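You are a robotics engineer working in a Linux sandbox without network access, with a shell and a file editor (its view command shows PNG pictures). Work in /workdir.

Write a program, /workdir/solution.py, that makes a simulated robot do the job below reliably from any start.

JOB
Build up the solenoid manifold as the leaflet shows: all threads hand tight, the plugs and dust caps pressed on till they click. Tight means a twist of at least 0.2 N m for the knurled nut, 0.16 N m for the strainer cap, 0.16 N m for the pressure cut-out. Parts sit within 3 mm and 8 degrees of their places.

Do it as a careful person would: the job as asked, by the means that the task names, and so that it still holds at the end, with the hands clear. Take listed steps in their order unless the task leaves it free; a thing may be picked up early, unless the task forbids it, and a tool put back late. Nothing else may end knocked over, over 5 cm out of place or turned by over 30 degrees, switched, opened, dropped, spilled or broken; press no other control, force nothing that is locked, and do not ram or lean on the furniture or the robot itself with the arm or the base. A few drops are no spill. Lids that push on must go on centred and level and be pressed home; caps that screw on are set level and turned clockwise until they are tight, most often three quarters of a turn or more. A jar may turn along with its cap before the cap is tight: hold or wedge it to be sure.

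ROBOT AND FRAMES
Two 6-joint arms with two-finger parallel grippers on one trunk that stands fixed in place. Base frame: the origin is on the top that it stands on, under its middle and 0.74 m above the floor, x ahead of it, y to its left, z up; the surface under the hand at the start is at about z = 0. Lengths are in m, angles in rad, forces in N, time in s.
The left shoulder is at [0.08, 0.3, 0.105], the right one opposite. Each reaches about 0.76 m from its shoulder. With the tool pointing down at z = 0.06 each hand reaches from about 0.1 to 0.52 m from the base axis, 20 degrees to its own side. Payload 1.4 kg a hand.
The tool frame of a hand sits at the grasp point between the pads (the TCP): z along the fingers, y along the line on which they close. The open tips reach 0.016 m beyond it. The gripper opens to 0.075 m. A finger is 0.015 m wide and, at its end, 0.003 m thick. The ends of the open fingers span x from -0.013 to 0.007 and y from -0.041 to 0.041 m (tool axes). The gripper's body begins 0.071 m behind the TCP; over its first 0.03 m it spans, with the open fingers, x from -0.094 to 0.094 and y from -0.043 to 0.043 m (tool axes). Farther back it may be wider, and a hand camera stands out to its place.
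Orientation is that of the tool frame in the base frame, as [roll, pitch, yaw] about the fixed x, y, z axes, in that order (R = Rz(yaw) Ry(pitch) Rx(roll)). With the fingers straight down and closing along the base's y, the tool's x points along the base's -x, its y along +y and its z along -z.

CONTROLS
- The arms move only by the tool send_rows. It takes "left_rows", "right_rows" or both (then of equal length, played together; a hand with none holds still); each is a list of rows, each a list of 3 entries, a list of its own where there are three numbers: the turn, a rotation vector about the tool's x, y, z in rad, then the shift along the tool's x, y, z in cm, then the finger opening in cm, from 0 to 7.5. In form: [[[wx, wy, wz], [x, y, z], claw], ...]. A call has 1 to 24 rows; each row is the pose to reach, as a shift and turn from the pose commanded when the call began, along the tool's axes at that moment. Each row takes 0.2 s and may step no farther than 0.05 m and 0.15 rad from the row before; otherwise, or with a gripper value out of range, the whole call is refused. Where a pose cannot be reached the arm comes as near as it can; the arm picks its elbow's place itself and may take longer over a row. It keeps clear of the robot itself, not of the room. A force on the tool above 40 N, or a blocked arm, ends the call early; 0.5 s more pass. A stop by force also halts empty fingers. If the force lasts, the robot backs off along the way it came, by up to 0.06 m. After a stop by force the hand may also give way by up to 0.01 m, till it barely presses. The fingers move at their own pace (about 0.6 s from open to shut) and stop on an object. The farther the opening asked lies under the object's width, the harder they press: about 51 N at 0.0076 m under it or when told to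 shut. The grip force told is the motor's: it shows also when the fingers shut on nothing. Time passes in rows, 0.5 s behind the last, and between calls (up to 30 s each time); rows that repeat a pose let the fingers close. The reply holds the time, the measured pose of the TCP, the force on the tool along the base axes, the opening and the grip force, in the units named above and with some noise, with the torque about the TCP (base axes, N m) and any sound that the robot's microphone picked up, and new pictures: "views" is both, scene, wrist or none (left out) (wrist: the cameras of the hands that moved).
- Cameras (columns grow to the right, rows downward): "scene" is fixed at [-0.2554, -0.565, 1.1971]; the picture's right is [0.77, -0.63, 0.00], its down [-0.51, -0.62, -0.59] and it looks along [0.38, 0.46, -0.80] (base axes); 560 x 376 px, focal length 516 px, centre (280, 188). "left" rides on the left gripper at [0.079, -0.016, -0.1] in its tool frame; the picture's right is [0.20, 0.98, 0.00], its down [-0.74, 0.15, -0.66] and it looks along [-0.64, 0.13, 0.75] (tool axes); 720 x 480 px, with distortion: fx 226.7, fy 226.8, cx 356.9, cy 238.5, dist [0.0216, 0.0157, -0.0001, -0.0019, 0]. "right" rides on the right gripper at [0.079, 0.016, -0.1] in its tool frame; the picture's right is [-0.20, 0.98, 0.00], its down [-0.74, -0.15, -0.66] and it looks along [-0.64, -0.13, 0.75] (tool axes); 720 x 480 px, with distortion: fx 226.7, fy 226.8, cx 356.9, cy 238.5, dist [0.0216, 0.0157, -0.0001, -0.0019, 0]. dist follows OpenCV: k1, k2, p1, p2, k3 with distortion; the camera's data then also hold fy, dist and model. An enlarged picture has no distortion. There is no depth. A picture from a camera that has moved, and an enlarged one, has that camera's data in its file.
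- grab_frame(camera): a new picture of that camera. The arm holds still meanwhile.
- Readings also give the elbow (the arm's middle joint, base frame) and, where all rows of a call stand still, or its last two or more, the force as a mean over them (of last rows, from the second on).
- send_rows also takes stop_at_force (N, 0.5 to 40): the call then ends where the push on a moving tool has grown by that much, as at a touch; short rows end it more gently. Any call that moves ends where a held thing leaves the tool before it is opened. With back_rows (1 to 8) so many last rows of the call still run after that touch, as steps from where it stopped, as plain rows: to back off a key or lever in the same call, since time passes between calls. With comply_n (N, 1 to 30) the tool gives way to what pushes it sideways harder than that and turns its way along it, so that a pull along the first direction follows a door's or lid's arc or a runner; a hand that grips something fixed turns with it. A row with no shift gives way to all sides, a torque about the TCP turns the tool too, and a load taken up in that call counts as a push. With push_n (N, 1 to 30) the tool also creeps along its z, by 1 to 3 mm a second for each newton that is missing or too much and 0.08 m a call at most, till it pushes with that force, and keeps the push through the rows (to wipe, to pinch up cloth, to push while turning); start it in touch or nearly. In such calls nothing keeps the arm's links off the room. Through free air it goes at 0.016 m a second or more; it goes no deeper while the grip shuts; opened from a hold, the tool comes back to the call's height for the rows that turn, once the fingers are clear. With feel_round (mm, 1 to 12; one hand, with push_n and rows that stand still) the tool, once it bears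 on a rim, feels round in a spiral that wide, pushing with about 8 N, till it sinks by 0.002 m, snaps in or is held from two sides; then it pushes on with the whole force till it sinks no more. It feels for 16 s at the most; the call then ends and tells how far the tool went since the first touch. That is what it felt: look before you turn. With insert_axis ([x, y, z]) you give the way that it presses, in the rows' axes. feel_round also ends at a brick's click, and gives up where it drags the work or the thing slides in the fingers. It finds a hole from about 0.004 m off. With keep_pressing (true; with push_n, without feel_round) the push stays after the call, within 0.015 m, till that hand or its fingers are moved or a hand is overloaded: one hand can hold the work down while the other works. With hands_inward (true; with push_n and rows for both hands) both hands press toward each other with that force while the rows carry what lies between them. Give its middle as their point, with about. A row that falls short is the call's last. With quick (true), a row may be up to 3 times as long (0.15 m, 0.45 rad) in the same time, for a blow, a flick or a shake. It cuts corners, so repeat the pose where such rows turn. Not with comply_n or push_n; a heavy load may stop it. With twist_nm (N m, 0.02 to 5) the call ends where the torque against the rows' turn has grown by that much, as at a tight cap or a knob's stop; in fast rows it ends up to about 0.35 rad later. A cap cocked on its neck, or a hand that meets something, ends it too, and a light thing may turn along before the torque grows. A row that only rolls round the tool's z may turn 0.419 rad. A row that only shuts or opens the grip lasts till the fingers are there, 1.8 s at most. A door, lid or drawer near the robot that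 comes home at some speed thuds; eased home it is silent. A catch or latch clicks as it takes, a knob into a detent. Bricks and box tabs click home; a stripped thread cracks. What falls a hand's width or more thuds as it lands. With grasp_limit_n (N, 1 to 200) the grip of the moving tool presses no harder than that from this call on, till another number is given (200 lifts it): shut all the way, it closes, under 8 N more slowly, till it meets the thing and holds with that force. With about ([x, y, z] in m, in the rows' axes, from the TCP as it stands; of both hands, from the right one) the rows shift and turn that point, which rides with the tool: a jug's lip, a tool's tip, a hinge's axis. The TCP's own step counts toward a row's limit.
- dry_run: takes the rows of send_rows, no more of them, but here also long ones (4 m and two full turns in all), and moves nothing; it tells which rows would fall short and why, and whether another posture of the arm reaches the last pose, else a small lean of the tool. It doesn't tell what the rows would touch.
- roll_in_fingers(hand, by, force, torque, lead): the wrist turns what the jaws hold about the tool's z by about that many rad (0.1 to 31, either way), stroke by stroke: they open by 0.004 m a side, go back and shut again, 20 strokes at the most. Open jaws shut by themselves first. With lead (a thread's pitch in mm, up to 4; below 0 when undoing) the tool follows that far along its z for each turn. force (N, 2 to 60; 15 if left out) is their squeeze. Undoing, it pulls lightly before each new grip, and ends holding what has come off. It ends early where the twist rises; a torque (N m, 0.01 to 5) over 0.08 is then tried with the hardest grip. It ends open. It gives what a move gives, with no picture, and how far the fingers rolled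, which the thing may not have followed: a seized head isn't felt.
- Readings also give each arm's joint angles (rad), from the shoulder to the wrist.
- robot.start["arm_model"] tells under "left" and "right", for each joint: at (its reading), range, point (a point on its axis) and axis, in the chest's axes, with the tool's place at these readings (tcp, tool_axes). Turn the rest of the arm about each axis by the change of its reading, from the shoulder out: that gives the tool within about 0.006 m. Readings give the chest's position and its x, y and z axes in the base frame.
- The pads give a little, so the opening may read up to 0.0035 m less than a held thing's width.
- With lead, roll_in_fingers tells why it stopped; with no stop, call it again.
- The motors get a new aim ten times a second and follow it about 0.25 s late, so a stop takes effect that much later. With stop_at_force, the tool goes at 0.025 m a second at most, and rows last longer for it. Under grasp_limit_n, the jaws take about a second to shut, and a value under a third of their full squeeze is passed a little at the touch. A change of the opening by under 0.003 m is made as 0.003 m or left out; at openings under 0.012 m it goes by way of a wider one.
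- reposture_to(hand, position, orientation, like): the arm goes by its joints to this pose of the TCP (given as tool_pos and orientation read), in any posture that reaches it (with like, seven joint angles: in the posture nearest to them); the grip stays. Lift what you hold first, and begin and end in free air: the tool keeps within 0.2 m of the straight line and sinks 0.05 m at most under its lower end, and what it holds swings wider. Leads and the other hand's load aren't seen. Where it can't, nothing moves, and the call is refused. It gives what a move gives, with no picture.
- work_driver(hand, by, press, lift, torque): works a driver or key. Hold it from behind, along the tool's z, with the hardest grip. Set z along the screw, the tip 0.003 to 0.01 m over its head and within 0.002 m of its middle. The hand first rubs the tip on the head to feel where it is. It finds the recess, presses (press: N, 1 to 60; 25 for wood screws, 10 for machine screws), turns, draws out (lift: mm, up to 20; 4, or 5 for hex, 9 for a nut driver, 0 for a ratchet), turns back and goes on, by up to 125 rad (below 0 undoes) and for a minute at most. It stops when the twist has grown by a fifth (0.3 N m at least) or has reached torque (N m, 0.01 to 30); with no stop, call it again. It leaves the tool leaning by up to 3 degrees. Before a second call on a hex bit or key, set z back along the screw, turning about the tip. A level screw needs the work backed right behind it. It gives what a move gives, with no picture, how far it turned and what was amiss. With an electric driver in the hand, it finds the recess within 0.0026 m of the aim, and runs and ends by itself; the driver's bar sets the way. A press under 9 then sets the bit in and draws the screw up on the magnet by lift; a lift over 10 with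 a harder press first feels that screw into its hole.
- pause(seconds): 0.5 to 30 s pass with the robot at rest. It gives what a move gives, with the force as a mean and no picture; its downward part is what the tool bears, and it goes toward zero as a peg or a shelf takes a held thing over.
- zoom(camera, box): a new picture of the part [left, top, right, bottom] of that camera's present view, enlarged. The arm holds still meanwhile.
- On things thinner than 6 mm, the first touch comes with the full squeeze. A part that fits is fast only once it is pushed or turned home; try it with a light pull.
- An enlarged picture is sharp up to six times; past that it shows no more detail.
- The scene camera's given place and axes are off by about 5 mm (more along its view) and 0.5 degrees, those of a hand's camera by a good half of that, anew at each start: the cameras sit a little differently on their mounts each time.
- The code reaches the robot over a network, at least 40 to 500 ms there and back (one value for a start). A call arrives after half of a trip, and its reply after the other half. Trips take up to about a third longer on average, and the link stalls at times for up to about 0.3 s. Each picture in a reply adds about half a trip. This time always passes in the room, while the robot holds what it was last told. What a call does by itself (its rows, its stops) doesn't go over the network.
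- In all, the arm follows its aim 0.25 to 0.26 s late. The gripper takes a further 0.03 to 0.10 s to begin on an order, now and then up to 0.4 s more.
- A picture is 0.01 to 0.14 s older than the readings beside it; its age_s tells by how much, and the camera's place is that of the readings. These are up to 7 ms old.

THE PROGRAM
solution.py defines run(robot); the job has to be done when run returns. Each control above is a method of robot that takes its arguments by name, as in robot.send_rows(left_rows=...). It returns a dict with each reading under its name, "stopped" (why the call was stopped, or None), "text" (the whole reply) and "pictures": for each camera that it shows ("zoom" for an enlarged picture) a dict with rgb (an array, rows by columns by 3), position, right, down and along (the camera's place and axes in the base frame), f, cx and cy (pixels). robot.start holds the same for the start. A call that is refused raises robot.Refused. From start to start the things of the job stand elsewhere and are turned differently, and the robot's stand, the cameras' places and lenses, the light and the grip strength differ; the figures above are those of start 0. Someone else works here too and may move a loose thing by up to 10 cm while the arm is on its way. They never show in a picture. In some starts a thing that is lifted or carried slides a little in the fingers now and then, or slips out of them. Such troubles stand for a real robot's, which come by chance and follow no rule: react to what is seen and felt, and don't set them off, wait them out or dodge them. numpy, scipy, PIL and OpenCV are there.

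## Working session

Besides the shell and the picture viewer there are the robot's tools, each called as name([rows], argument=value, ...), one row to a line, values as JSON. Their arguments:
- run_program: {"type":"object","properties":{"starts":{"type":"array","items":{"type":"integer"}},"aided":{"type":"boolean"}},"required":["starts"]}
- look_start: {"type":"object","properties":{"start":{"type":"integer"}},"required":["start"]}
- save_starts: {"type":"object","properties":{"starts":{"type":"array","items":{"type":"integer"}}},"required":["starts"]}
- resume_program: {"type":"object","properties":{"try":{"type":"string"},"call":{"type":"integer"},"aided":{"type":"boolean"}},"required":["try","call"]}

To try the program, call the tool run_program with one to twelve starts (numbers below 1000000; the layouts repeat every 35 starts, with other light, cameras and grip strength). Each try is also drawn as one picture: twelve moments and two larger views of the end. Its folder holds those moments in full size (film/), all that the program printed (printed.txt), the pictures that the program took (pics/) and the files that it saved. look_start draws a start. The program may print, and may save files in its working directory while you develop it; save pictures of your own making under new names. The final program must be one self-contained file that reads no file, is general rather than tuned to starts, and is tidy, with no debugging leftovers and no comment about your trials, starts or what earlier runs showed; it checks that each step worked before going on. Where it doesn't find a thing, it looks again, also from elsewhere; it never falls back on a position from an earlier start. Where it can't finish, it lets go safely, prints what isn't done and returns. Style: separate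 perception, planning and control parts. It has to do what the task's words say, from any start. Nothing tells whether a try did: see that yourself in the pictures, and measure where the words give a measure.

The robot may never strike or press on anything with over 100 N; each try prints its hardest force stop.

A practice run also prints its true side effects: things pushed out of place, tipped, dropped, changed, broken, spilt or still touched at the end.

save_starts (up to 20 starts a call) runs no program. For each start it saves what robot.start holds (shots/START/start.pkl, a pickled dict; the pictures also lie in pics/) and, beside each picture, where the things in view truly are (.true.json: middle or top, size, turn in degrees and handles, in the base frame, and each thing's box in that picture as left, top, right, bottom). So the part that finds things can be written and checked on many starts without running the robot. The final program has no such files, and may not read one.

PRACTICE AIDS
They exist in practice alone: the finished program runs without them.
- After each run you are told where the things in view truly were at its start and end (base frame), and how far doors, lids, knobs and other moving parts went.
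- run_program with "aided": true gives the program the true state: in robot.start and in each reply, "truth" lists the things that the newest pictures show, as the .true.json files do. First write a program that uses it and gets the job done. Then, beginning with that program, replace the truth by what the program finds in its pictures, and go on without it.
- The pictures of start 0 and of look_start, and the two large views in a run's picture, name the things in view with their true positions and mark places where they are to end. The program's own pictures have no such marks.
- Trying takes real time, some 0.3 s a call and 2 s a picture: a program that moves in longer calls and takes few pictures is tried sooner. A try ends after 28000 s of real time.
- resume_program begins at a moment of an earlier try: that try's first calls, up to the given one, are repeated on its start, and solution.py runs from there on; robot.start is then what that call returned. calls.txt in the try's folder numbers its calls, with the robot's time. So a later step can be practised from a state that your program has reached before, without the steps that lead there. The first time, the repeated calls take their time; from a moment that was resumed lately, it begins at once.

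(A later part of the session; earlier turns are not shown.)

```bash
cd /workdir; wc runs/012_start0/log.txt; head -c 28000 runs/012_start0/log.txt | cut -c1-220
```

```text
  848 12890 66190 runs/012_start0/log.txt
    fit scene manifold q0.74 n624 s0.4 | -0.7 -7.6 1.8 0.0 -0.0 3.2
    fit scene leaflet q0.97 n220 s2.3 | 6.1 29.5 9.8 -0.0 0.3 -1.1
[1 4s] send l 9  gap 75.0 g 0.2 F [3.6, 3.6, 5.1] T [-0.06, 0.03, -0.05]  left joints allow a turn about the tool's z of: [2.094, -2.094]
    arrive [ -8.  -2.  10. -10.   3.  -2.] [-1. -1.  1. -1.  0.  0.] cpu 0.2
[2 7s] send r 9  gap 75.0 g 0.1 F [3.7, -3.7, 3.5] T [0.07, 0.05, 0.08]  right joints allow a turn about the tool's z of: [2.094, -2.094]
    arrive [ -5.  -4. -10.  21.   1.  -1.] [-1. -1.  1.  0.  0.  0.] cpu 0.0
[3] zoom scene
[4] zoom scene
    fit scene manifold q0.77 n1637 s0.3 | 0.3 0.4 -0.6 -0.0 0.1 0.2
[5 11s] send l 13  gap 75.0 g 0.1 F [0.0, 2.4, 1.3] T [0.11, -0.02, -0.04]  left joints allow a turn about the tool's z of: [3.84, -0.698]
    arrive [ 5.  1. -2.  3. -1. -0.] [ 1. -1.  1.  1. -1.  1.] cpu 0.0
[6] zoom left
    fit left fingers q0.60 n102 s1.1 | 2.8 0.8 1.1 -0.0 -0.1 -0.0
    fit left manifold q0.71 n1496 s1.6 | -12.2 3.6 0.3 1.4 -0.7 -1.8
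[7 13s] send l 4  gap 75.0 g 0.0 F [-4.0, -0.7, -1.4] T [-0.09, -0.01, 0.0]  left joints allow a turn about the tool's z of: [3.665, -0.698]
    arrive [ 4. -5. 10. -6. -3.  5.] [ 1.  1. -1.  0.  1.  0.] cpu 0.0
[8] zoom left
    fit left fingers q0.81 n144 s0.8 | 0.3 0.1 0.6 -0.0 -0.1 0.1
    fit left manifold q0.68 n1249 s1.7 | -1.9 -1.2 -1.7 -0.4 0.2 -0.4
[9 17s] send l 13  gap 75.0 g 0.1 F [-0.3, 0.2, -1.3] T [-0.03, 0.03, 0.04]  left joints allow a turn about the tool's z of: [2.269, -2.094]
[10 20s] send l 12  gap 75.0 g 0.0 F [-0.3, 0.8, -1.7] T [-0.05, 0.01, 0.08]  left joints allow a turn about the tool's z of: [0.873, -3.316]
    arrive [ 7. -3.  2. -1.  1.  5.] [ 1. -1. -1.  0.  0. -1.] cpu 0.0
[11] zoom left
    fit left fingers q0.59 n187 s1.1 | 0.0 0.1 0.3 -0.0 0.1 -0.0
    fit left manifold q0.74 n1334 s1.4 | 0.8 -3.1 -0.1 -0.5 -0.0 -0.4
[12 26s] send l 19  gap 75.0 g 0.1 F [0.8, -0.4, 2.2] T [-0.06, 0.03, -0.06]  left joints allow a turn about the tool's z of: [2.094, -2.094]
    arrive [ 4. -9.  3.  3.  0.  5.] [-1.  0.  0.  0.  1.  1.] cpu 0.0
[13 29s] send r 15  gap 75.0 g 0.2 F [-1.5, -0.8, 0.4] T [-0.05, -0.03, 0.06]  right joints allow a turn about the tool's z of: [0.175, -1.745]
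    arrive [ 4.  3. -6.  2.  2.  2.] [ 1.  1. -1.  0. -1.  1.] cpu 0.0
[14] zoom right
    fit right fingers q0.71 n174 s9.1 | 3.5 3.2 7.5 0.1 0.0 0.2
    fit right manifold q0.59 n1096 s0.8 | -1.5 9.3 10.4 1.8 0.9 -0.0
[15 31s] send r 2  gap 75.0 g 0.0 F [-7.2, -2.4, -4.6] T [-0.03, -0.13, 0.02]  right joints allow a turn about the tool's z of: [0.175, -0.349]
    arrive [ 5. -5. 14. -9.  3.  6.] [ 1.  1. -1.  1. -1.  1.] cpu 0.0
[16] zoom right
    fit right fingers q0.78 n150 s0.7 | 0.1 -0.0 0.4 0.0 0.0 0.1
    fit right manifold q0.60 n1171 s0.3 | -0.0 0.7 -0.3 0.1 0.0 0.0
[17 37s] send r 22  gap 75.0 g 0.1 F [3.2, 1.5, 1.9] T [0.0, 0.11, -0.06]  right joints allow a turn about the tool's z of: [2.443, -1.571]
    arrive [ 1.  0.  4. -4.  2.  2.] [ 1. -1.  1. -1.  1. -1.] cpu 0.0
[18] zoom right
    fit right fingers q0.56 n84 s0.7 | 0.1 -0.3 0.1 -0.0 -0.0 -0.0
    fit right manifold q0.65 n1280 s0.4 | -1.8 -0.4 -1.3 0.0 0.4 0.1
[19 42s] send r 19  gap 75.0 g 0.1 F [0.9, -0.8, -1.3] T [-0.08, -0.07, 0.08]  right joints allow a turn about the tool's z of: [2.094, -2.094]
    arrive [ -2.   9. -11.   1.  -0.  -3.] [-1. -1.  1.  0.  1.  1.] cpu 0.0
[20] zoom scene
    cand [285. 636.] strainer cap up [0. 0. 1.] g596 q0.98 sh0.52
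    cand [183. 834.] seal ring up [1. 0. 0.] g107 q0.82 sh0.63
    fit scene seal ring q0.42 n24 s0.0 | -1.1 -0.1 -0.1 0.0 0.0 2.5
[21] zoom scene
    cand [375. 489.] seal ring up [0. 0. 1.] g288 q0.95 sh1.00
    fit scene seal ring q0.79 n64 s0.1 | -1.2 -1.4 2.2 0.0 -0.0 -2.0
    cand [525. 438.] mesh strainer up [0. 0. 1.] g166 q0.93 sh1.00
    fit scene mesh strainer q0.69 n89 s0.2 | 1.9 2.3 -2.8 0.3 -0.1 -0.9
    cand [327. 426.] seal ring up [0. 0. 1.] g292 q0.93 sh0.94
    fit scene seal ring q0.82 n52 s0.1 | -0.3 -1.3 1.8 0.0 -0.0 2.4
    cand [483. 288.] red coil up [0. 0. 1.] g208 q0.72 sh0.14
    cand [462. 303.] seal ring up [1. 0. 0.] g80 q0.78 sh0.45
[22] zoom scene
[23] zoom scene
[24] zoom scene
    cand [450. 249.] red coil up [0. 0. 1.] g1787 q0.89 sh0.70
    fit scene red coil q0.91 n103 s0.5 | 2.1 3.0 -3.2 0.4 -0.3 3.7
    cand [252. 237.] green coil up [0. 0. 1.] g2093 q0.86 sh1.00
    fit scene green coil q0.89 n179 s0.3 | 1.7 3.2 -4.0 0.1 -0.1 -5.8
    cand [195. 237.] blue coil up [0. 0. 1.] g2363 q0.80 sh1.00
    fit scene blue coil q0.76 n269 s0.5 | 1.2 2.7 -4.9 0.2 0.0 -9.1
    cand [456.  27.] knurled nut up [0. 0. 1.] g628 q0.90 sh1.00
    fit scene knurled nut q0.90 n82 s0.0 | 1.1 1.3 -1.9 0.0 -0.1 1.4
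    cand [240.  96.] coil plug up [1. 0. 0.] g662 q0.75 sh1.00
    fit scene coil plug q0.64 n154 s0.0 | -0.1 -0.4 1.3 0.0 0.0 -0.4
    cand [ 87. 132.] knurled nut up [0. 0. 1.] g624 q0.90 sh1.00
    fit scene knurled nut q0.88 n87 s0.0 | 0.2 1.0 -0.7 0.1 -0.0 -3.7
    cand [ 303. -117.] coil plug up [1. 0. 0.] g712 q0.71 sh0.80
    fit scene coil plug q0.29 n94 s0.0 | 0.9 0.5 -0.3 0.0 0.1 -0.5
    cand [456.  93.] red dust cap up [0. 0. 1.] g411 q0.75 sh1.00
    fit scene red dust cap q0.93 n40 s0.0 | 0.4 0.5 -0.9 0.1 -0.1 -0.4
    cand [153. 234.] seal ring up [1. 0. 0.] g14 q0.94 sh0.96
    cand [144.  36.] knurled nut up [0. 0. 1.] g596 q0.89 sh1.00
    fit scene knurled nut q0.88 n92 s0.1 | -1.0 -0.8 2.6 0.1 -0.0 0.5
    cand [363.  48.] coil plug up [1. 0. 0.] g284 q0.83 sh0.75
    fit scene coil plug q0.62 n81 s0.0 | -0.9 0.0 0.9 -0.0 -0.0 0.9
    cand [189. 273.] coil plug up [1. 0. 0.] g33 q0.91 sh0.06
    cand [213. 276.] coil plug up [ 0. -1.  0.] g21 q0.87 sh0.06
    cand [222. 165.] seal ring up [0. 0. 1.] g273 q0.94 sh1.00
    fit scene seal ring q0.82 n69 s0.2 | -1.7 -3.1 4.5 0.1 -0.0 0.7
    cand [255. -81.] mesh strainer up [1. 0. 0.] g-17 q0.70 sh0.30
[25] zoom scene
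[26] zoom scene
[27] zoom scene
    cand [177. -90.] coil plug up [1. 0. 0.] g566 q0.76 sh0.89
    fit scene coil plug q0.63 n129 s0.2 | 0.9 -1.7 2.8 -0.0 -0.1 -7.3
    cand [ -12. -111.] blue dust cap up [0. 0. 1.] g394 q0.72 sh1.00
    fit scene blue dust cap q0.91 n55 s0.1 | -0.1 -0.4 -0.5 0.2 -0.1 2.2
    cand [ 222. -297.] pressure cut-out up [1. 0. 0.] g497 q0.80 sh0.74
    fit scene pressure cut-out q0.66 n110 s0.1 | -1.1 -2.3 1.5 -0.0 -0.1 -3.4
[28] zoom scene
## missing ['strainer cap']
  plan mesh strainer cpu 0.1 l(0.501 0.406) t-7 o9 c1.3 | l(0.345 0.313) t-7 o4 c1.1
== inspect mesh strainer [501.8 406.   -0. ]
[29 54s] send l 9  gap 49.9 g 0.1 F [1.4, -0.3, 0.7] T [0.07, 0.07, -0.03]  left joints allow a turn about the tool's z of: [2.094, -2.094]
    arrive [  7. -36.  64. -23.  -4.   5.] [ 1.  1. -1.  1.  0.  0.] cpu 0.0
[30] zoom left
    cand [502. 406.] mesh strainer up [0. 0. 1.] g152 q0.77 sh1.00
    fit left mesh strainer q0.49 n495 s4.4 | -2.8 3.4 -2.3 -0.3 0.2 1.9
  plan mesh strainer cpu 0.1 l(0.499 0.405) t-7 o9 c0.6 | l(0.344 0.311) t-7 o4 c1.1
== pick mesh strainer [500.5 405.5  -0. ]
[31 56s] send l 1  gap 38.1 g 0.0 F [-3.3, -0.1, -2.0] T [-0.03, 0.0, 0.0]  left joints allow a turn about the tool's z of: [2.094, -2.094]
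    arrive [  0. -18.  32. -10.   1.   1.] [-1.  1. -1.  1.  1.  1.] cpu 0.0
[32] zoom left
    fit left mesh strainer q0.39 n499 s8.2 | 0.4 -0.4 -0.1 -1.9 -1.0 -0.3
[33 57s] send l 2  gap 38.1 g 0.1 F [5.7, 1.2, 1.6] T [-0.02, 0.05, -0.03]  left joints allow a turn about the tool's z of: [2.094, -2.094]
    miss 1.8 0.4 -0.2 0.0 -0.3 0.4
[34 58s] send l 1  gap 38.1 g 0.0 F [-5.0, -1.5, -1.4] T [0.02, -0.02, 0.04]  left joints allow a turn about the tool's z of: [2.094, -2.094]
    miss -0.5 0.6 -0.4 -0.1 0.3 -0.1
[35 59s] send l 3  gap 38.1 g 0.0 F [-5.4, 0.9, -1.2] T [-0.05, 0.07, -0.03]  left joints allow a turn about the tool's z of: [2.094, -2.094]
    miss 2.2 -0.5 0.4 0.1 0.1 -0.3
[36 60s] send l 1  gap 38.1 g 0.1 F [-4.6, -0.1, -1.8] T [0.05, -0.02, -0.02]  left joints allow a turn about the tool's z of: [2.094, -2.094]
    miss -0.8 0.6 -1.6 -0.3 -0.0 0.3
[37 61s] send l 1  gap 38.1 g 0.0 F [-6.2, -0.7, -0.5] T [0.0, -0.04, 0.01]  left joints allow a turn about the tool's z of: [2.094, -2.094]
    miss -0.6 -0.3 2.3 0.2 0.1 -0.2
[38 62s] send l 1  gap 38.1 g 0.0 F [-7.6, -3.1, -1.7] T [0.08, -0.02, 0.05]  left joints allow a turn about the tool's z of: [2.094, -2.094]
    miss 0.3 1.8 0.1 0.2 -0.2 0.3
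[39 65s] send l 2 {'grasp_limit_n': 10} gap 19.0 g 10.3 F [-3.0, -1.0, -0.8] T [-0.01, -0.01, 0.0]  left joints allow a turn about the tool's z of: [2.094, -2.094]
[40 66s] send l 4  gap 19.0 g 10.8 F [-11.5, -3.1, -3.9] T [-0.01, -0.03, 0.07]  left joints allow a turn about the tool's z of: [2.094, -2.094]
    miss 0.4 1.1 0.8 0.1 -0.2 -0.1
  plan mesh strainer cpu 0.1 l(0.344 0.311) t-6 o4 c1.8
== fit_on mesh strainer [501.1 406.9  45.8]
[41 69s] send l 6  gap 19.0 g 10.2 F [6.3, 1.4, 2.4] T [-0.01, 0.1, -0.03]  left joints allow a turn about the tool's z of: [1.92, -2.269]
    arrive [-4.  2.  6. -8.  2.  7.] [ 0. -1.  1. -1.  0.  0.] cpu 0.1
[42] zoom left
    fit left manifold q0.76 n1365 s0.6 | -0.7 -0.0 -0.5 -0.1 0.0 -0.1
[43] zoom left
    fit left mesh strainer q0.69 n431 s3.6 | 1.5 -0.6 -1.2 -0.1 -0.3 -0.0
[44 71s] send l 2  gap 19.0 g 10.8 F [1.3, 0.2, 0.9] T [-0.03, 0.02, 0.01]  left joints allow a turn about the tool's z of: [1.92, -2.443]
    miss -0.3 -0.3 1.6 -0.0 -0.4 -0.6
[45 72s] send l 2  gap 19.0 g 10.1 F [0.1, 0.5, -0.2] T [0.03, 0.02, -0.02]  left joints allow a turn about the tool's z of: [1.92, -2.269]
    miss 0.8 0.2 0.2 0.1 0.1 0.2
[46 73s] send l 2  gap 19.0 g 10.3 F [2.3, 0.8, 1.3] T [0.01, 0.02, 0.03]  left joints allow a turn about the tool's z of: [1.92, -2.269]
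    miss -0.0 -0.8 0.5 -0.2 -0.2 -0.1
[47 74s] send l 2  gap 19.0 g 10.3 F [-5.5, 0.3, -3.3] T [-0.05, -0.09, -0.04]  left joints allow a turn about the tool's z of: [1.92, -2.269]
    miss -1.2 -0.3 -0.3 0.2 0.3 -0.2
[48] zoom left
[49 76s] send l 3 {'stop_at_force': 8} gap 19.0 g 10.4 F [-0.1, -0.7, 2.0] T [-0.02, 0.02, 0.06]  left joints allow a turn about the tool's z of: [1.92, -2.443]
    miss 1.2 1.0 3.4 0.0 -0.2 -0.1
    height over seat 1.2 1.0 25.4 0.0 -0.2 -0.1
[50 78s] send l 5 {'stop_at_force': 8} gap 19.0 g 10.5 F [2.9, 0.7, 1.3] T [0.04, 0.05, 0.0]  left joints allow a turn about the tool's z of: [1.92, -2.269]
    miss -0.3 -0.6 -2.4 0.2 0.0 -0.1
    height over seat -0.3 -0.6 -0.4 0.2 0.0 -0.1
[51] zoom left
[52 79s] send l 1  gap 27.0 g 0.1 F [0.3, 0.2, -0.1] T [-0.01, -0.02, -0.01]  left joints allow a turn about the tool's z of: [1.92, -2.269]
[53 80s] send l 4  gap 27.0 g 0.0 F [-4.9, -0.7, -3.6] T [0.0, -0.04, 0.01]  left joints allow a turn about the tool's z of: [1.92, -2.269]
    miss -2.7 0.9 -2.0 -0.1 0.6 0.2
[54] zoom left
    fit left manifold q0.75 n1418 s3.2 | 0.3 1.0 -0.3 0.1 0.0 0.2
[55] zoom left
    fit left mesh strainer q0.52 n388 s1.1 | -0.5 0.4 -5.7 -0.6 -0.8 -0.0
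## seated mesh strainer [-148.3   -0.4   52.1]
  plan red dust cap cpu 0.2 l(0.458 0.094) t-6 o9 c1.3 | l(0.405 0.305) t-7 o4 c0.7
== inspect red dust cap [457.9  93.1  -0. ]
[56 84s] send l 10  gap 52.0 g 0.0 F [3.5, -1.6, 1.1] T [0.05, 0.01, 0.06]  left joints allow a turn about the tool's z of: [1.047, -2.967]
    arrive [  1.  23. -45.  21.  -0.  -5.] [ 1.  1. -1.  0. -1. -1.] cpu 0.1
[57] zoom left
    cand [458.  93.] red dust cap up [0. 0. 1.] g455 q0.87 sh1.00
    fit left red dust cap q0.74 n214 s2.4 | -1.8 -1.0 0.9 -0.8 -0.2 3.4
  plan red dust cap cpu 0.1 l(0.457 0.093) t0 o9 c0.7 | l(0.407 0.305) t0 o4 c0.7
== pick red dust cap [457.1  93.4   0.1]
[58 86s] send l 2  gap 40.0 g 0.0 F [-10.6, 7.7, -2.5] T [-0.09, 0.01, -0.05]  left joints allow a turn about the tool's z of: [1.047, -0.349]
    arrive [ -0.  10. -24.  20.  -3.  -4.] [ 1.  1. -1.  1.  1. -1.] cpu 0.0
[59] zoom left
    fit left red dust cap q0.75 n217 s3.7 | 0.2 1.0 0.6 -0.5 0.1 -0.1
[60 88s] send l 2  gap 40.0 g 0.1 F [10.6, -6.2, 1.4] T [-0.03, 0.11, -0.06]  left joints allow a turn about the tool's z of: [1.047, -3.142]
    miss 0.5 -0.1 -1.8 0.3 -0.3 0.3
[61 89s] send l 3  gap 40.0 g 0.1 F [4.9, -2.6, 1.5] T [0.07, 0.06, 0.02]  left joints allow a turn about the tool's z of: [0.873, -3.142]
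    miss 2.8 -0.0 4.7 -0.3 -0.6 0.1
[62 90s] send l 1  gap 40.0 g 0.1 F [1.0, -0.7, 0.5] T [0.03, 0.03, 0.02]  left joints allow a turn about the tool's z of: [0.873, -3.142]
    miss -2.6 -0.2 -4.1 -0.1 0.4 -0.4
[63 91s] send l 1  gap 40.0 g 0.0 F [-7.9, 4.5, -1.7] T [-0.06, -0.05, 0.04]  left joints allow a turn about the tool's z of: [1.047, -3.142]
    miss -1.5 2.9 -1.8 0.4 0.5 0.6
[64 92s] send l 2  gap 40.0 g 0.0 F [10.4, -6.2, 1.0] T [0.07, 0.06, -0.04]  left joints allow a turn about the tool's z of: [0.873, -3.142]
    miss 2.2 -1.4 1.6 -0.4 -0.5 -0.3
[65 95s] send l 2 {'grasp_limit_n': 15} gap 21.3 g 10.5 F [1.4, -0.5, 0.5] T [-0.05, 0.0, -0.01]  left joints allow a turn about the tool's z of: [0.873, -3.142]
[66 96s] send l 4  gap 21.3 g 10.9 F [-6.5, 3.5, -2.1] T [-0.05, -0.04, -0.03]  left joints allow a turn about the tool's z of: [0.873, -0.349]
    miss -1.8 3.1 -0.7 0.3 0.5 0.2
  plan red dust cap cpu 0.1 l(0.410 0.306) t0 o4 c0.7
== fit_on red dust cap [457.7  96.8  44.4]
[67 100s] send l 14  gap 21.3 g 10.0 F [5.8, 0.2, 1.1] T [0.01, 0.04, -0.05]  left joints allow a turn about the tool's z of: [2.094, -2.094]
    arrive [ 1.  3.  6. -4. -1. -5.] [ 0.  0.  1. -1.  0.  0.] cpu 0.1
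[68] zoom left
    fit left manifold q0.70 n818 s4.1 | -0.0 1.3 -0.5 0.1 -0.0 0.2
[69] zoom left
    fit left red dust cap q0.68 n195 s2.3 | -0.2 0.1 -0.2 -0.8 -0.5 -0.1
[70 102s] send l 3  gap 21.3 g 10.2 F [2.2, 0.8, 2.1] T [0.01, 0.06, -0.04]  left joints allow a turn about the tool's z of: [2.094, -1.92]
    miss 0.6 0.5 1.5 -0.0 -0.2 -0.0
[71 103s] send l 2  gap 21.3 g 10.1 F [-1.5, 0.1, 0.1] T [-0.04, 0.03, -0.02]  left joints allow a turn about the tool's z of: [2.094, -1.92]
    miss 0.5 -1.1 0.3 0.0 -0.2 0.3
[72 104s] send l 2  gap 21.3 g 10.5 F [-3.1, -0.9, -1.1] T [0.02, -0.04, 0.03]  left joints allow a turn about the tool's z of: [2.094, -2.094]
    miss -1.7 1.7 -0.2 0.0 0.4 -0.0
[73 106s] send l 3  gap 21.3 g 10.2 F [-1.2, -0.1, -0.4] T [0.01, -0.04, -0.02]  left joints allow a turn about the tool's z of: [2.094, -1.92]
    miss 1.5 -1.4 0.5 0.0 -0.5 -0.0
[74] zoom left
[75 116s] send l 10 {'push_n': 25, 'feel_round': 3, 'insert_axis': [0.015811793736081773, -0.0016465155141384494, 0.9998736300980787]} gap 21.1 g 9.6 F [5.1, 1.6, 11.8] T [-0.02, -0.06, 0.02]  left joints allow a turn ab
    height over seat 14.7 0.9 -40.8 0.6 -4.3 -0.2
[76] zoom left
[77 117s] send l 1  gap 29.1 g 0.0 F [1.9, 0.9, 10.5] T [-0.09, -0.12, -0.01]  left joints allow a turn about the tool's z of: [2.094, -2.094]
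[78 120s] send l 7  gap 29.1 g 0.0 F [-4.3, -0.2, -1.8] T [0.0, -0.07, -0.02]  left joints allow a turn about the tool's z of: [2.094, -1.92]
    miss -8.2 -3.5 -18.7 -0.7 3.4 0.3
[79] zoom left
    fit left manifold q0.68 n882 s7.9 | -1.6 -1.2 0.2 -0.1 0.1 -0.1
[80] zoom left
    fit left red dust cap q0.21 n176 s4.7 | 0.2 -1.9 -4.9 2.1 0.1 -0.0
## seated red dust cap [-148.    61.9   52. ]
  plan blue dust cap cpu 0.1 l(-0.013 -0.109) t-6 o9 c1.2 | l(0.372 0.012) t-7 o4 c0.9
== inspect blue dust cap [ -12.3 -109.9   -0. ]
## ^^^^^^^^^^^^^^^^^^^^^^^^^^^^^^^^^^^
  File "solution.py", line 1795, in g
    t = time.process_time(); r = f(self, *a, **k)
                                 ~^^^^^^^^^^^^^^^
  File "solution.py", line 1557, in travel
    raise Trouble("there is no free way")
<run_path>.Trouble: there is no free way

Traceback (most recent call last):
  File "solution.py", line 1833, in run
    try: job.do(step)
         ~~~~~~^^^^^^
  File "solution.py", line 1748, in do
    self.inspect(part, holds[0])
    ~~~~~~~~~~~~^^^^^^^^^^^^^^^^
  File "solution.py", line 1795, in g
    t = time.process_time(); r = f(self, *a, **k)
                                 ~^^^^^^^^^^^^^^^
  File "solution.py", line 1679, in inspect
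    arm.travel(hover, max(hold.opening, min(hold.width + 0.03, WIDEST)))
    ~~~~~~~~~~^^^^^^^^^^^^^^^^^^^^^^^^^^^^^^^^^^^^^^^^^^^^^^^^^^^^^^^^^^
  File "solution.py", line 1795, in g
    t = time.process_time(); r = f(self, *a, **k)
                                 ~^^^^^^^^^^^^^^^
  File "solution.py", line 1557, in travel
    raise Trouble("there is no free way")
<run_path>.Trouble: there is no free way

##          ~~~~~~^^^^^^
  File "solution.py", line 1741, in do
    part = min((part for part in world.parts if part.kind is step.kind and part.parent == "bench"),
               key=lambda part: np.linalg.norm(world.frame(part)[:3, 3] - goal.frame[:3, 3]))
ValueError: min() iterable argument is empty

Traceback (most recent call last):
  File "solution.py", line 1833, in run
    try: job.do(step)
         ~~~~~~^^^^^^
  File "solution.py", line 1741, in do
    part = min((part for part in world.parts if part.kind is step.kind and part.parent == "bench"),
ValueError: min() iterable argument is empty

  plan pressure cut-out cpu 0.6 r(0.217 -0.300) t0 o9 c1.1 | r(0.388 -0.253) t0 o9 c0.3 | r(0.381 -0.257) t-51 o9 c1.7 | r(0.306 0.021) t38 o4 c4.5
== inspect pressure cut-out [ 247.8 -310.1   13.4]
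[81 128s] send l 11  gap 29.1 g 0.0 F [1.7, 1.1, 1.2] T [0.02, -0.02, 0.08]  left joints allow a turn about the tool's z of: [2.094, -2.094]
    arrive [20. 31.  2. 13. 45. 14.] [-1. -1.  1.  0.  0.  0.] cpu 0.2
[82 131s] send r 7  gap 56.0 g 0.0 F [3.8, -1.5, 1.5] T [-0.04, 0.03, 0.06]  right joints allow a turn about the tool's z of: [1.92, -2.618]
    arrive [ 12. -24.   7.   6.   6.  16.] [ 1. -1.  1. -1.  0.  1.] cpu 0.0
[83] zoom right
    cand [ 226. -303.] pressure cut-out up [1. 0. 0.] g748 q0.84 sh1.00
    fit right pressure cut-out q0.56 n574 s1.9 | -3.5 1.1 -1.6 0.1 0.3 1.0
  plan pressure cut-out cpu 0.6 r(0.216 -0.300) t0 o9 c0.4 | r(0.388 -0.253) t0 o9 c0.3 | r(0.381 -0.257) t-51 o9 c1.7 | r(0.306 0.021) t38 o4 c4.5
== pick pressure cut-out [ 246.8 -309.4   13.4]
[84 133s] send r 2  gap 44.0 g 0.0 F [-3.8, 2.2, -0.9] T [-0.08, -0.01, 0.05]  right joints allow a turn about the tool's z of: [1.92, -2.443]
    miss 1.2 -0.1 -2.2 0.4 0.2 0.1
[85 134s] send r 1  gap 44.0 g 0.0 F [2.6, -1.3, -0.7] T [0.02, -0.06, 0.05]  right joints allow a turn about the tool's z of: [1.92, -2.618]
    miss -0.7 0.4 -0.5 0.2 0.6 0.2
[86 135s] send r 3  gap 44.0 g 0.1 F [0.8, -0.6, 1.6] T [-0.03, 0.09, -0.04]  right joints allow a turn about the tool's z of: [1.92, -0.175]
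    miss 3.6 -1.7 -0.3 -0.3 -0.4 -0.3
[87 136s] send r 1  gap 44.0 g 0.1 F [1.2, -1.3, 0.2] T [-0.01, -0.01, 0.03]  right joints allow a turn about the tool's z of: [1.92, -0.175]
    miss -1.6 0.3 -1.0 0.1 0.3 0.2
[88 137s] send r 1  gap 44.0 g 0.1 F [0.4, -1.0, -1.6] T [0.01, -0.06, 0.01]  right joints allow a turn about the tool's z of: [1.92, -0.175]
    miss -0.7 -0.1 0.1 -0.1 0.2 0.2
[89 139s] send r 2 {'grasp_limit_n': 25} gap 25.3 g 24.0 F [-0.6, -0.4, -0.4] T [-0.01, -0.02, -0.01]  right joints allow a turn about the tool's z of: [1.92, -0.175]
[90 140s] send r 4  gap 25.3 g 23.5 F [0.1, -1.1, -2.1] T [0.03, -0.08, 0.02]  right joints allow a turn about the tool's z of: [1.92, -2.618]
    miss -1.7 1.0 -1.6 -0.1 0.3 -0.1
  plan pressure cut-out cpu 0.5 r(0.388 -0.253) t0 o9 c0.3 | r(0.381 -0.257) t-51 o9 c1.7 | r(0.306 0.021) t38 o4 c4.5
== set_down pressure cut-out [ 244.9 -309.    56.7]
[91 143s] send r 7  gap 25.3 g 23.7 F [3.7, 1.2, 1.0] T [-0.04, -0.03, -0.07]  right joints allow a turn about the tool's z of: [2.443, -1.745]
    arrive [-7.  3.  1. -5. -0. -2.] [ 1.  1. -1.  0.  0. -1.] cpu 0.0
[92] zoom right
    fit right pressure cut-out q0.35 n504 s1.8 | -0.3 0.0 -0.0 -0.0 0.1 -0.4
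    fit right pressure cut-out q0.36 n504 s1.7 | -0.3 0.1 -0.1 -0.0 0.2 -0.4
## held part not confirmed
[93 146s] send r 4  gap 25.3 g 24.1 F [0.0, -0.6, 1.3] T [-0.04, 0.03, 0.03]  right joints allow a turn about the tool's z of: [2.443, -1.745]
    miss -1.9 3.1 -0.8 -0.0 -0.3 0.3
[94 147s] send r 1  gap 25.3 g 23.8 F [-4.6, -0.5, -1.8] T [-0.02, -0.07, -0.04]  right joints allow a turn about the tool's z of: [2.443, -1.745]
    miss -1.8 -0.0 0.2 -0.1 0.8 0.2
[95 148s] send r 1  gap 25.3 g 24.0 F [7.2, -0.1, -0.7] T [0.07, 0.07, 0.09]  right joints allow a turn about the tool's z of: [2.443, -1.745]
    miss 1.5 0.9 -0.7 0.2 -0.3 -0.1
[96 149s] send r 1  gap 25.3 g 24.1 F [5.5, 0.8, -0.7] T [0.01, -0.02, 0.02]  right joints allow a turn about the tool's z of: [2.443, -1.745]
    miss -1.1 -1.4 1.0 -0.0 0.1 -0.1
[97 150s] send r 4  gap 25.3 g 23.4 F [-1.0, -1.5, 0.2] T [0.03, 0.02, 0.06]  right joints allow a turn about the tool's z of: [2.443, -1.745]
    miss 2.2 1.1 1.0 0.1 -0.1 0.1
[98 152s] send r 1  gap 43.4 g 0.0 F [-1.1, -0.7, 0.0] T [0.02, 0.01, 0.01]  right joints allow a turn about the tool's z of: [2.443, -1.745]
[99 153s] send r 5  gap 43.4 g 0.1 F [-1.9, 0.3, -1.1] T [0.05, -0.04, 0.01]  right joints allow a turn about the tool's z of: [2.443, -1.745]
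    miss -1.3 -0.5 -1.0 -0.2 0.1 0.1
  plan pressure cut-out cpu 0.5 r(0.382 -0.257) t-44 o9 c1.7 | r(0.413 -0.222) t45 o9 c1.0 | r(0.416 -0.228) t-7 o9 c0.1 | r(0.311 0.018) t-7 o4 c0.9
== inspect pressure cut-out [ 415.9 -237.5   13.4]
[100 156s] send r 5  gap 43.4 g 0.2 F [4.3, 0.6, 1.6] T [-0.03, 0.11, -0.06]  right joints allow a turn about the tool's z of: [2.618, -1.571]
    arrive [ 1.  4. -2. -0.  4.  1.] [-1. -1.  1. -1. -1. -1.] cpu 0.0
[101] zoom right
    cand [ 396. -249.] pressure cut-out up [1. 0. 0.] g332 q0.70 sh1.00
    fit right pressure cut-out q0.44 n643 s0.5 | 1.4 -1.2 1.0 -0.1 -0.0 -0.5
    fit right pressure cut-out q0.44 n642 s0.2 | -0.9 -0.5 0.9 0.0 -0.1 -0.5
  plan pressure cut-out cpu 0.6 r(0.384 -0.258) t-44 o9 c1.5 | r(0.413 -0.222) t45 o9 c1.0 | r(0.416 -0.228) t-7 o9 c0.2 | r(0.311 0.018) t-7 o4 c0.9
== pick pressure cut-out [ 417.6 -238.5   13.5]
[102 158s] send r 3  gap 43.4 g 0.1 F [3.9, 0.1, 0.8] T [-0.06, 0.09, 0.0]  right joints allow a turn about the tool's z of: [2.618, -1.745]
    arrive [  6.   1.   9. -16.   2.   2.] [ 0. -1.  1. -1. -1.  1.] cpu 0.0
[103] zoom right
    fit right pressure cut-out q0.35 n663 s0.9 | -1.3 -0.4 0.6 -0.2 0.3 -0.2
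[104 160s] send r 2  gap 43.4 g 0.1 F [1.5, 0.8, 1.8] T [0.01, 0.16, -0.04]  right joints allow a turn about the tool's z of: [2.618, -1.745]
    miss 0.6 -1.3 1.8 0.1 0.1 0.1
[105 161s] send r 1  gap 43.4 g 0.0 F [2.2, -1.3, 0.0] T [-0.03, 0.02, 0.05]  right joints allow a turn about the tool's z of: [2.618, -1.745]
    miss -1.0 0.4 -0.9 0.0 0.4 -0.5
[106 162s] send r 3  gap 43.4 g 0.1 F [-0.5, -0.1, 1.1] T [-0.01, 0.12, -0.01]  right joints allow a turn about the tool's z of: [2.618, -1.745]
    miss 0.6 -0.3 1.4 -0.1 -0.1 -0.0
[107 164s] send r 2 {'grasp_limit_n': 25} gap 25.4 g 24.7 F [-0.6, 0.7, 0.5] T [0.02, 0.0, -0.04]  right joints allow a turn about the tool's z of: [2.618, -1.745]
[108 166s] send r 5  gap 25.4 g 24.8 F [-0.7, -1.3, -5.4] T [0.01, -0.1, 0.03]  right joints allow a turn about the tool's z of: [2.618, -1.745]
    miss -3.6 1.1 -4.5 0.1 0.7 0.1
  plan pressure cut-out cpu 0.5 r(0.417 -0.194) t44 o9 c1.0 | r(0.416 -0.186) t-7 o9 c0.2 | r(0.311 0.018) t-7 o4 c0.9
== set_down pressure cut-out [ 414.2 -237.9   53.5]
[109 171s] send r 20  gap 25.4 g 25.2 F [-5.9, 3.1, -1.3] T [-0.06, -0.05, 0.0]  right joints allow a turn about the tool's z of: [0.524, -3.665]
    arrive [-2.  0.  5. -4. 12.  2.] [-1.  1. -1.  1. -1.  1.] cpu 0.0
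[110] zoom right
    fit right pressure cut-out q0.58 n520 s3.1 | -0.1 -0.5 1.7 0.7 1.0 -0.1
[111 173s] send r 4  gap 25.4 g 25.3 F [1.0, -1.2, 0.9] T [-0.02, 0.04, 0.02]  right joints allow a turn about the tool's z of: [0.524, -3.665]
    miss 0.8 0.3 2.1 0.1 0.0 -0.2
[112 174s] send r 1  gap 25.4 g 24.9 F [0.1, 0.2, 0.2] T [0.04, 0.06, 0.0]  right joints allow a turn about the tool's z of: [0.524, -3.665]
    miss -0.4 0.9 -1.0 0.1 -0.2 0.0
[113 175s] send r 3  gap 25.4 g 25.2 F [0.1, -0.8, 1.9] T [-0.11, 0.05, 0.05]  right joints allow a turn about the tool's z of: [0.524, -3.665]
    miss 0.2 -0.1 1.9 -0.0 -0.1 0.0
[114 176s] send r 1  gap 43.4 g 0.0 F [-2.1, -0.4, 0.3] T [0.01, 0.02, 0.0]  right joints allow a turn about the tool's z of: [0.524, -3.665]
[115 178s] send r 5  gap 43.4 g 0.0 F [2.7, -1.7, -2.3] T [-0.04, -0.02, 0.04]  right joints allow a turn about the tool's z of: [0.524, -3.665]
    miss -0.2 1.2 -0.6 0.2 0.1 0.2
  plan pressure cut-out cpu 0.0 r(0.417 -0.187) t7 o9 c0.8 | r(0.310 0.019) t7 o4 c1.1
== inspect pressure cut-out [ 417. -186.    0.]
[116 180s] send r 6  gap 56.3 g 0.1 F [-6.5, -1.8, -2.2] T [0.07, -0.06, 0.01]  right joints allow a turn about the tool's z of: [0.524, -3.665]
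    arrive [ 4. -3. -0.  8.  2.  7.] [ 1.  1. -1.  1.  1.  1.] cpu 0.0
[117] zoom right
    cand [ 417. -186.] pressure cut-out up [0. 0. 1.] g624 q0.91 sh1.00
    fit right pressure cut-out q0.56 n617 s0.3 | 0.1 1.8 0.7 0.1 -0.0 -0.1
  plan pressure cut-out cpu 0.1 r(0.416 -0.184) t-6 o9 c0.5 | r(0.311 0.017) t-7 o4 c0.9
== pick pressure cut-out [ 417.1 -185.     0. ]
[118 183s] send r 3  gap 43.4 g 0.0 F [-1.6, -0.9, -1.2] T [0.02, -0.03, -0.03]  right joints allow a turn about the tool's z of: [0.698, -3.491]
    arrive [-0.  4. -5.  2.  0. -2.] [ 1.  0. -1.  0.  1. -1.] cpu 0.0
[119] zoom right
    fit right pressure cut-out q0.55 n621 s1.4 | 0.3 -0.8 -0.0 -0.1 0.1 0.1
[120 184s] send r 2  gap 43.4 g 0.0 F [1.4, -0.6, 0.7] T [-0.01, 0.05, -0.04]  right joints allow a turn about the tool's z of: [0.698, -3.491]
    miss 0.2 0.9 0.6 0.1 -0.2 0.1
[121 186s] send r 3  gap 43.4 g 0.0 F [-0.2, 0.2, 1.1] T [-0.02, 0.04, -0.01]  right joints allow a turn about the tool's z of: [0.698, -3.491]
    miss 0.3 -1.0 1.4 -0.0 0.1 -0.0
[122 186s] send r 1  gap 43.4 g 0.0 F [-1.3, -1.0, 0.7] T [0.02, 0.05, 0.01]  right joints allow a turn about the tool's z of: [0.698, -3.491]
    miss -1.0 0.7 -0.9 -0.0 0.1 0.1
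[123 187s] send r 1  gap 43.4 g 0.1 F [-0.9, -0.2, -1.7] T [0.01, -0.06, 0.04]  right joints allow a turn about the tool's z of: [0.698, -3.491]
    miss -1.3 -1.3 -0.3 -0.2 0.3 -0.2
[124 188s] send r 1  gap 43.4 g 0.0 F [-4.7, -1.4, -2.0] T [-0.03, -0.01, 0.04]  right joints allow a turn about the tool's z of: [0.698, -3.491]
    miss 2.2 1.8 -0.4 0.1 -0.5 -0.0
[125 190s] send r 2 {'grasp_limit_n': 25} gap 26.7 g 24.8 F [-1.2, 0.0, -0.8] T [0.01, 0.04, 0.01]  right joints allow a turn about the tool's z of: [0.698, -3.491]
[126 192s] send r 5  gap 26.7 g 24.5 F [-0.8, -0.5, -2.0] T [0.0, -0.07, 0.02]  right joints allow a turn about the tool's z of: [0.698, -3.491]
    miss -3.2 -1.1 -4.4 -0.2 0.6 0.1
  plan pressure cut-out cpu 0.1 r(0.310 0.017) t-7 o4 c0.9
== fit_on pressure cut-out [ 417.1 -184.2   40.6]
[127 196s] send r 17  gap 26.7 g 24.6 F [-1.9, -2.9, -3.0] T [-0.03, 0.02, -0.04]  right joints allow a turn about the tool's z of: [2.094, -2.094]
    arrive [-4. -0.  3. -6.  1.  3.] [ 0.  1. -1.  0.  0.  0.] cpu 0.1
[128] zoom right
    fit right manifold q0.70 n1050 s2.7 | -2.1 -0.5 -0.7 -0.0 0.3 0.1
[129] zoom right
    fit right pressure cut-out q0.44 n578 s1.0 | 0.1 -0.2 -0.6 -0.2 -0.5 -0.0
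    fit right pressure cut-out q0.45 n577 s0.5 | 0.1 -0.1 -0.6 -0.2 -0.5 -0.0
## held part not confirmed
[130 200s] send r 3  gap 26.7 g 25.1 F [2.4, 3.4, 1.5] T [-0.03, 0.02, 0.0]  right joints allow a turn about the tool's z of: [2.094, -2.094]
    miss -1.8 1.6 -2.5 -0.4 0.4 0.4
[131 201s] send r 3  gap 26.7 g 24.8 F [1.6, 1.3, 0.4] T [-0.02, -0.03, -0.02]  right joints allow a turn about the tool's z of: [2.094, -2.094]
    miss -0.0 -1.3 -1.0 -0.3 -0.0 0.4
[132 202s] send r 2  gap 26.7 g 24.5 F [-1.7, -2.5, -2.3] T [-0.03, 0.0, 0.03]  right joints allow a turn about th
```

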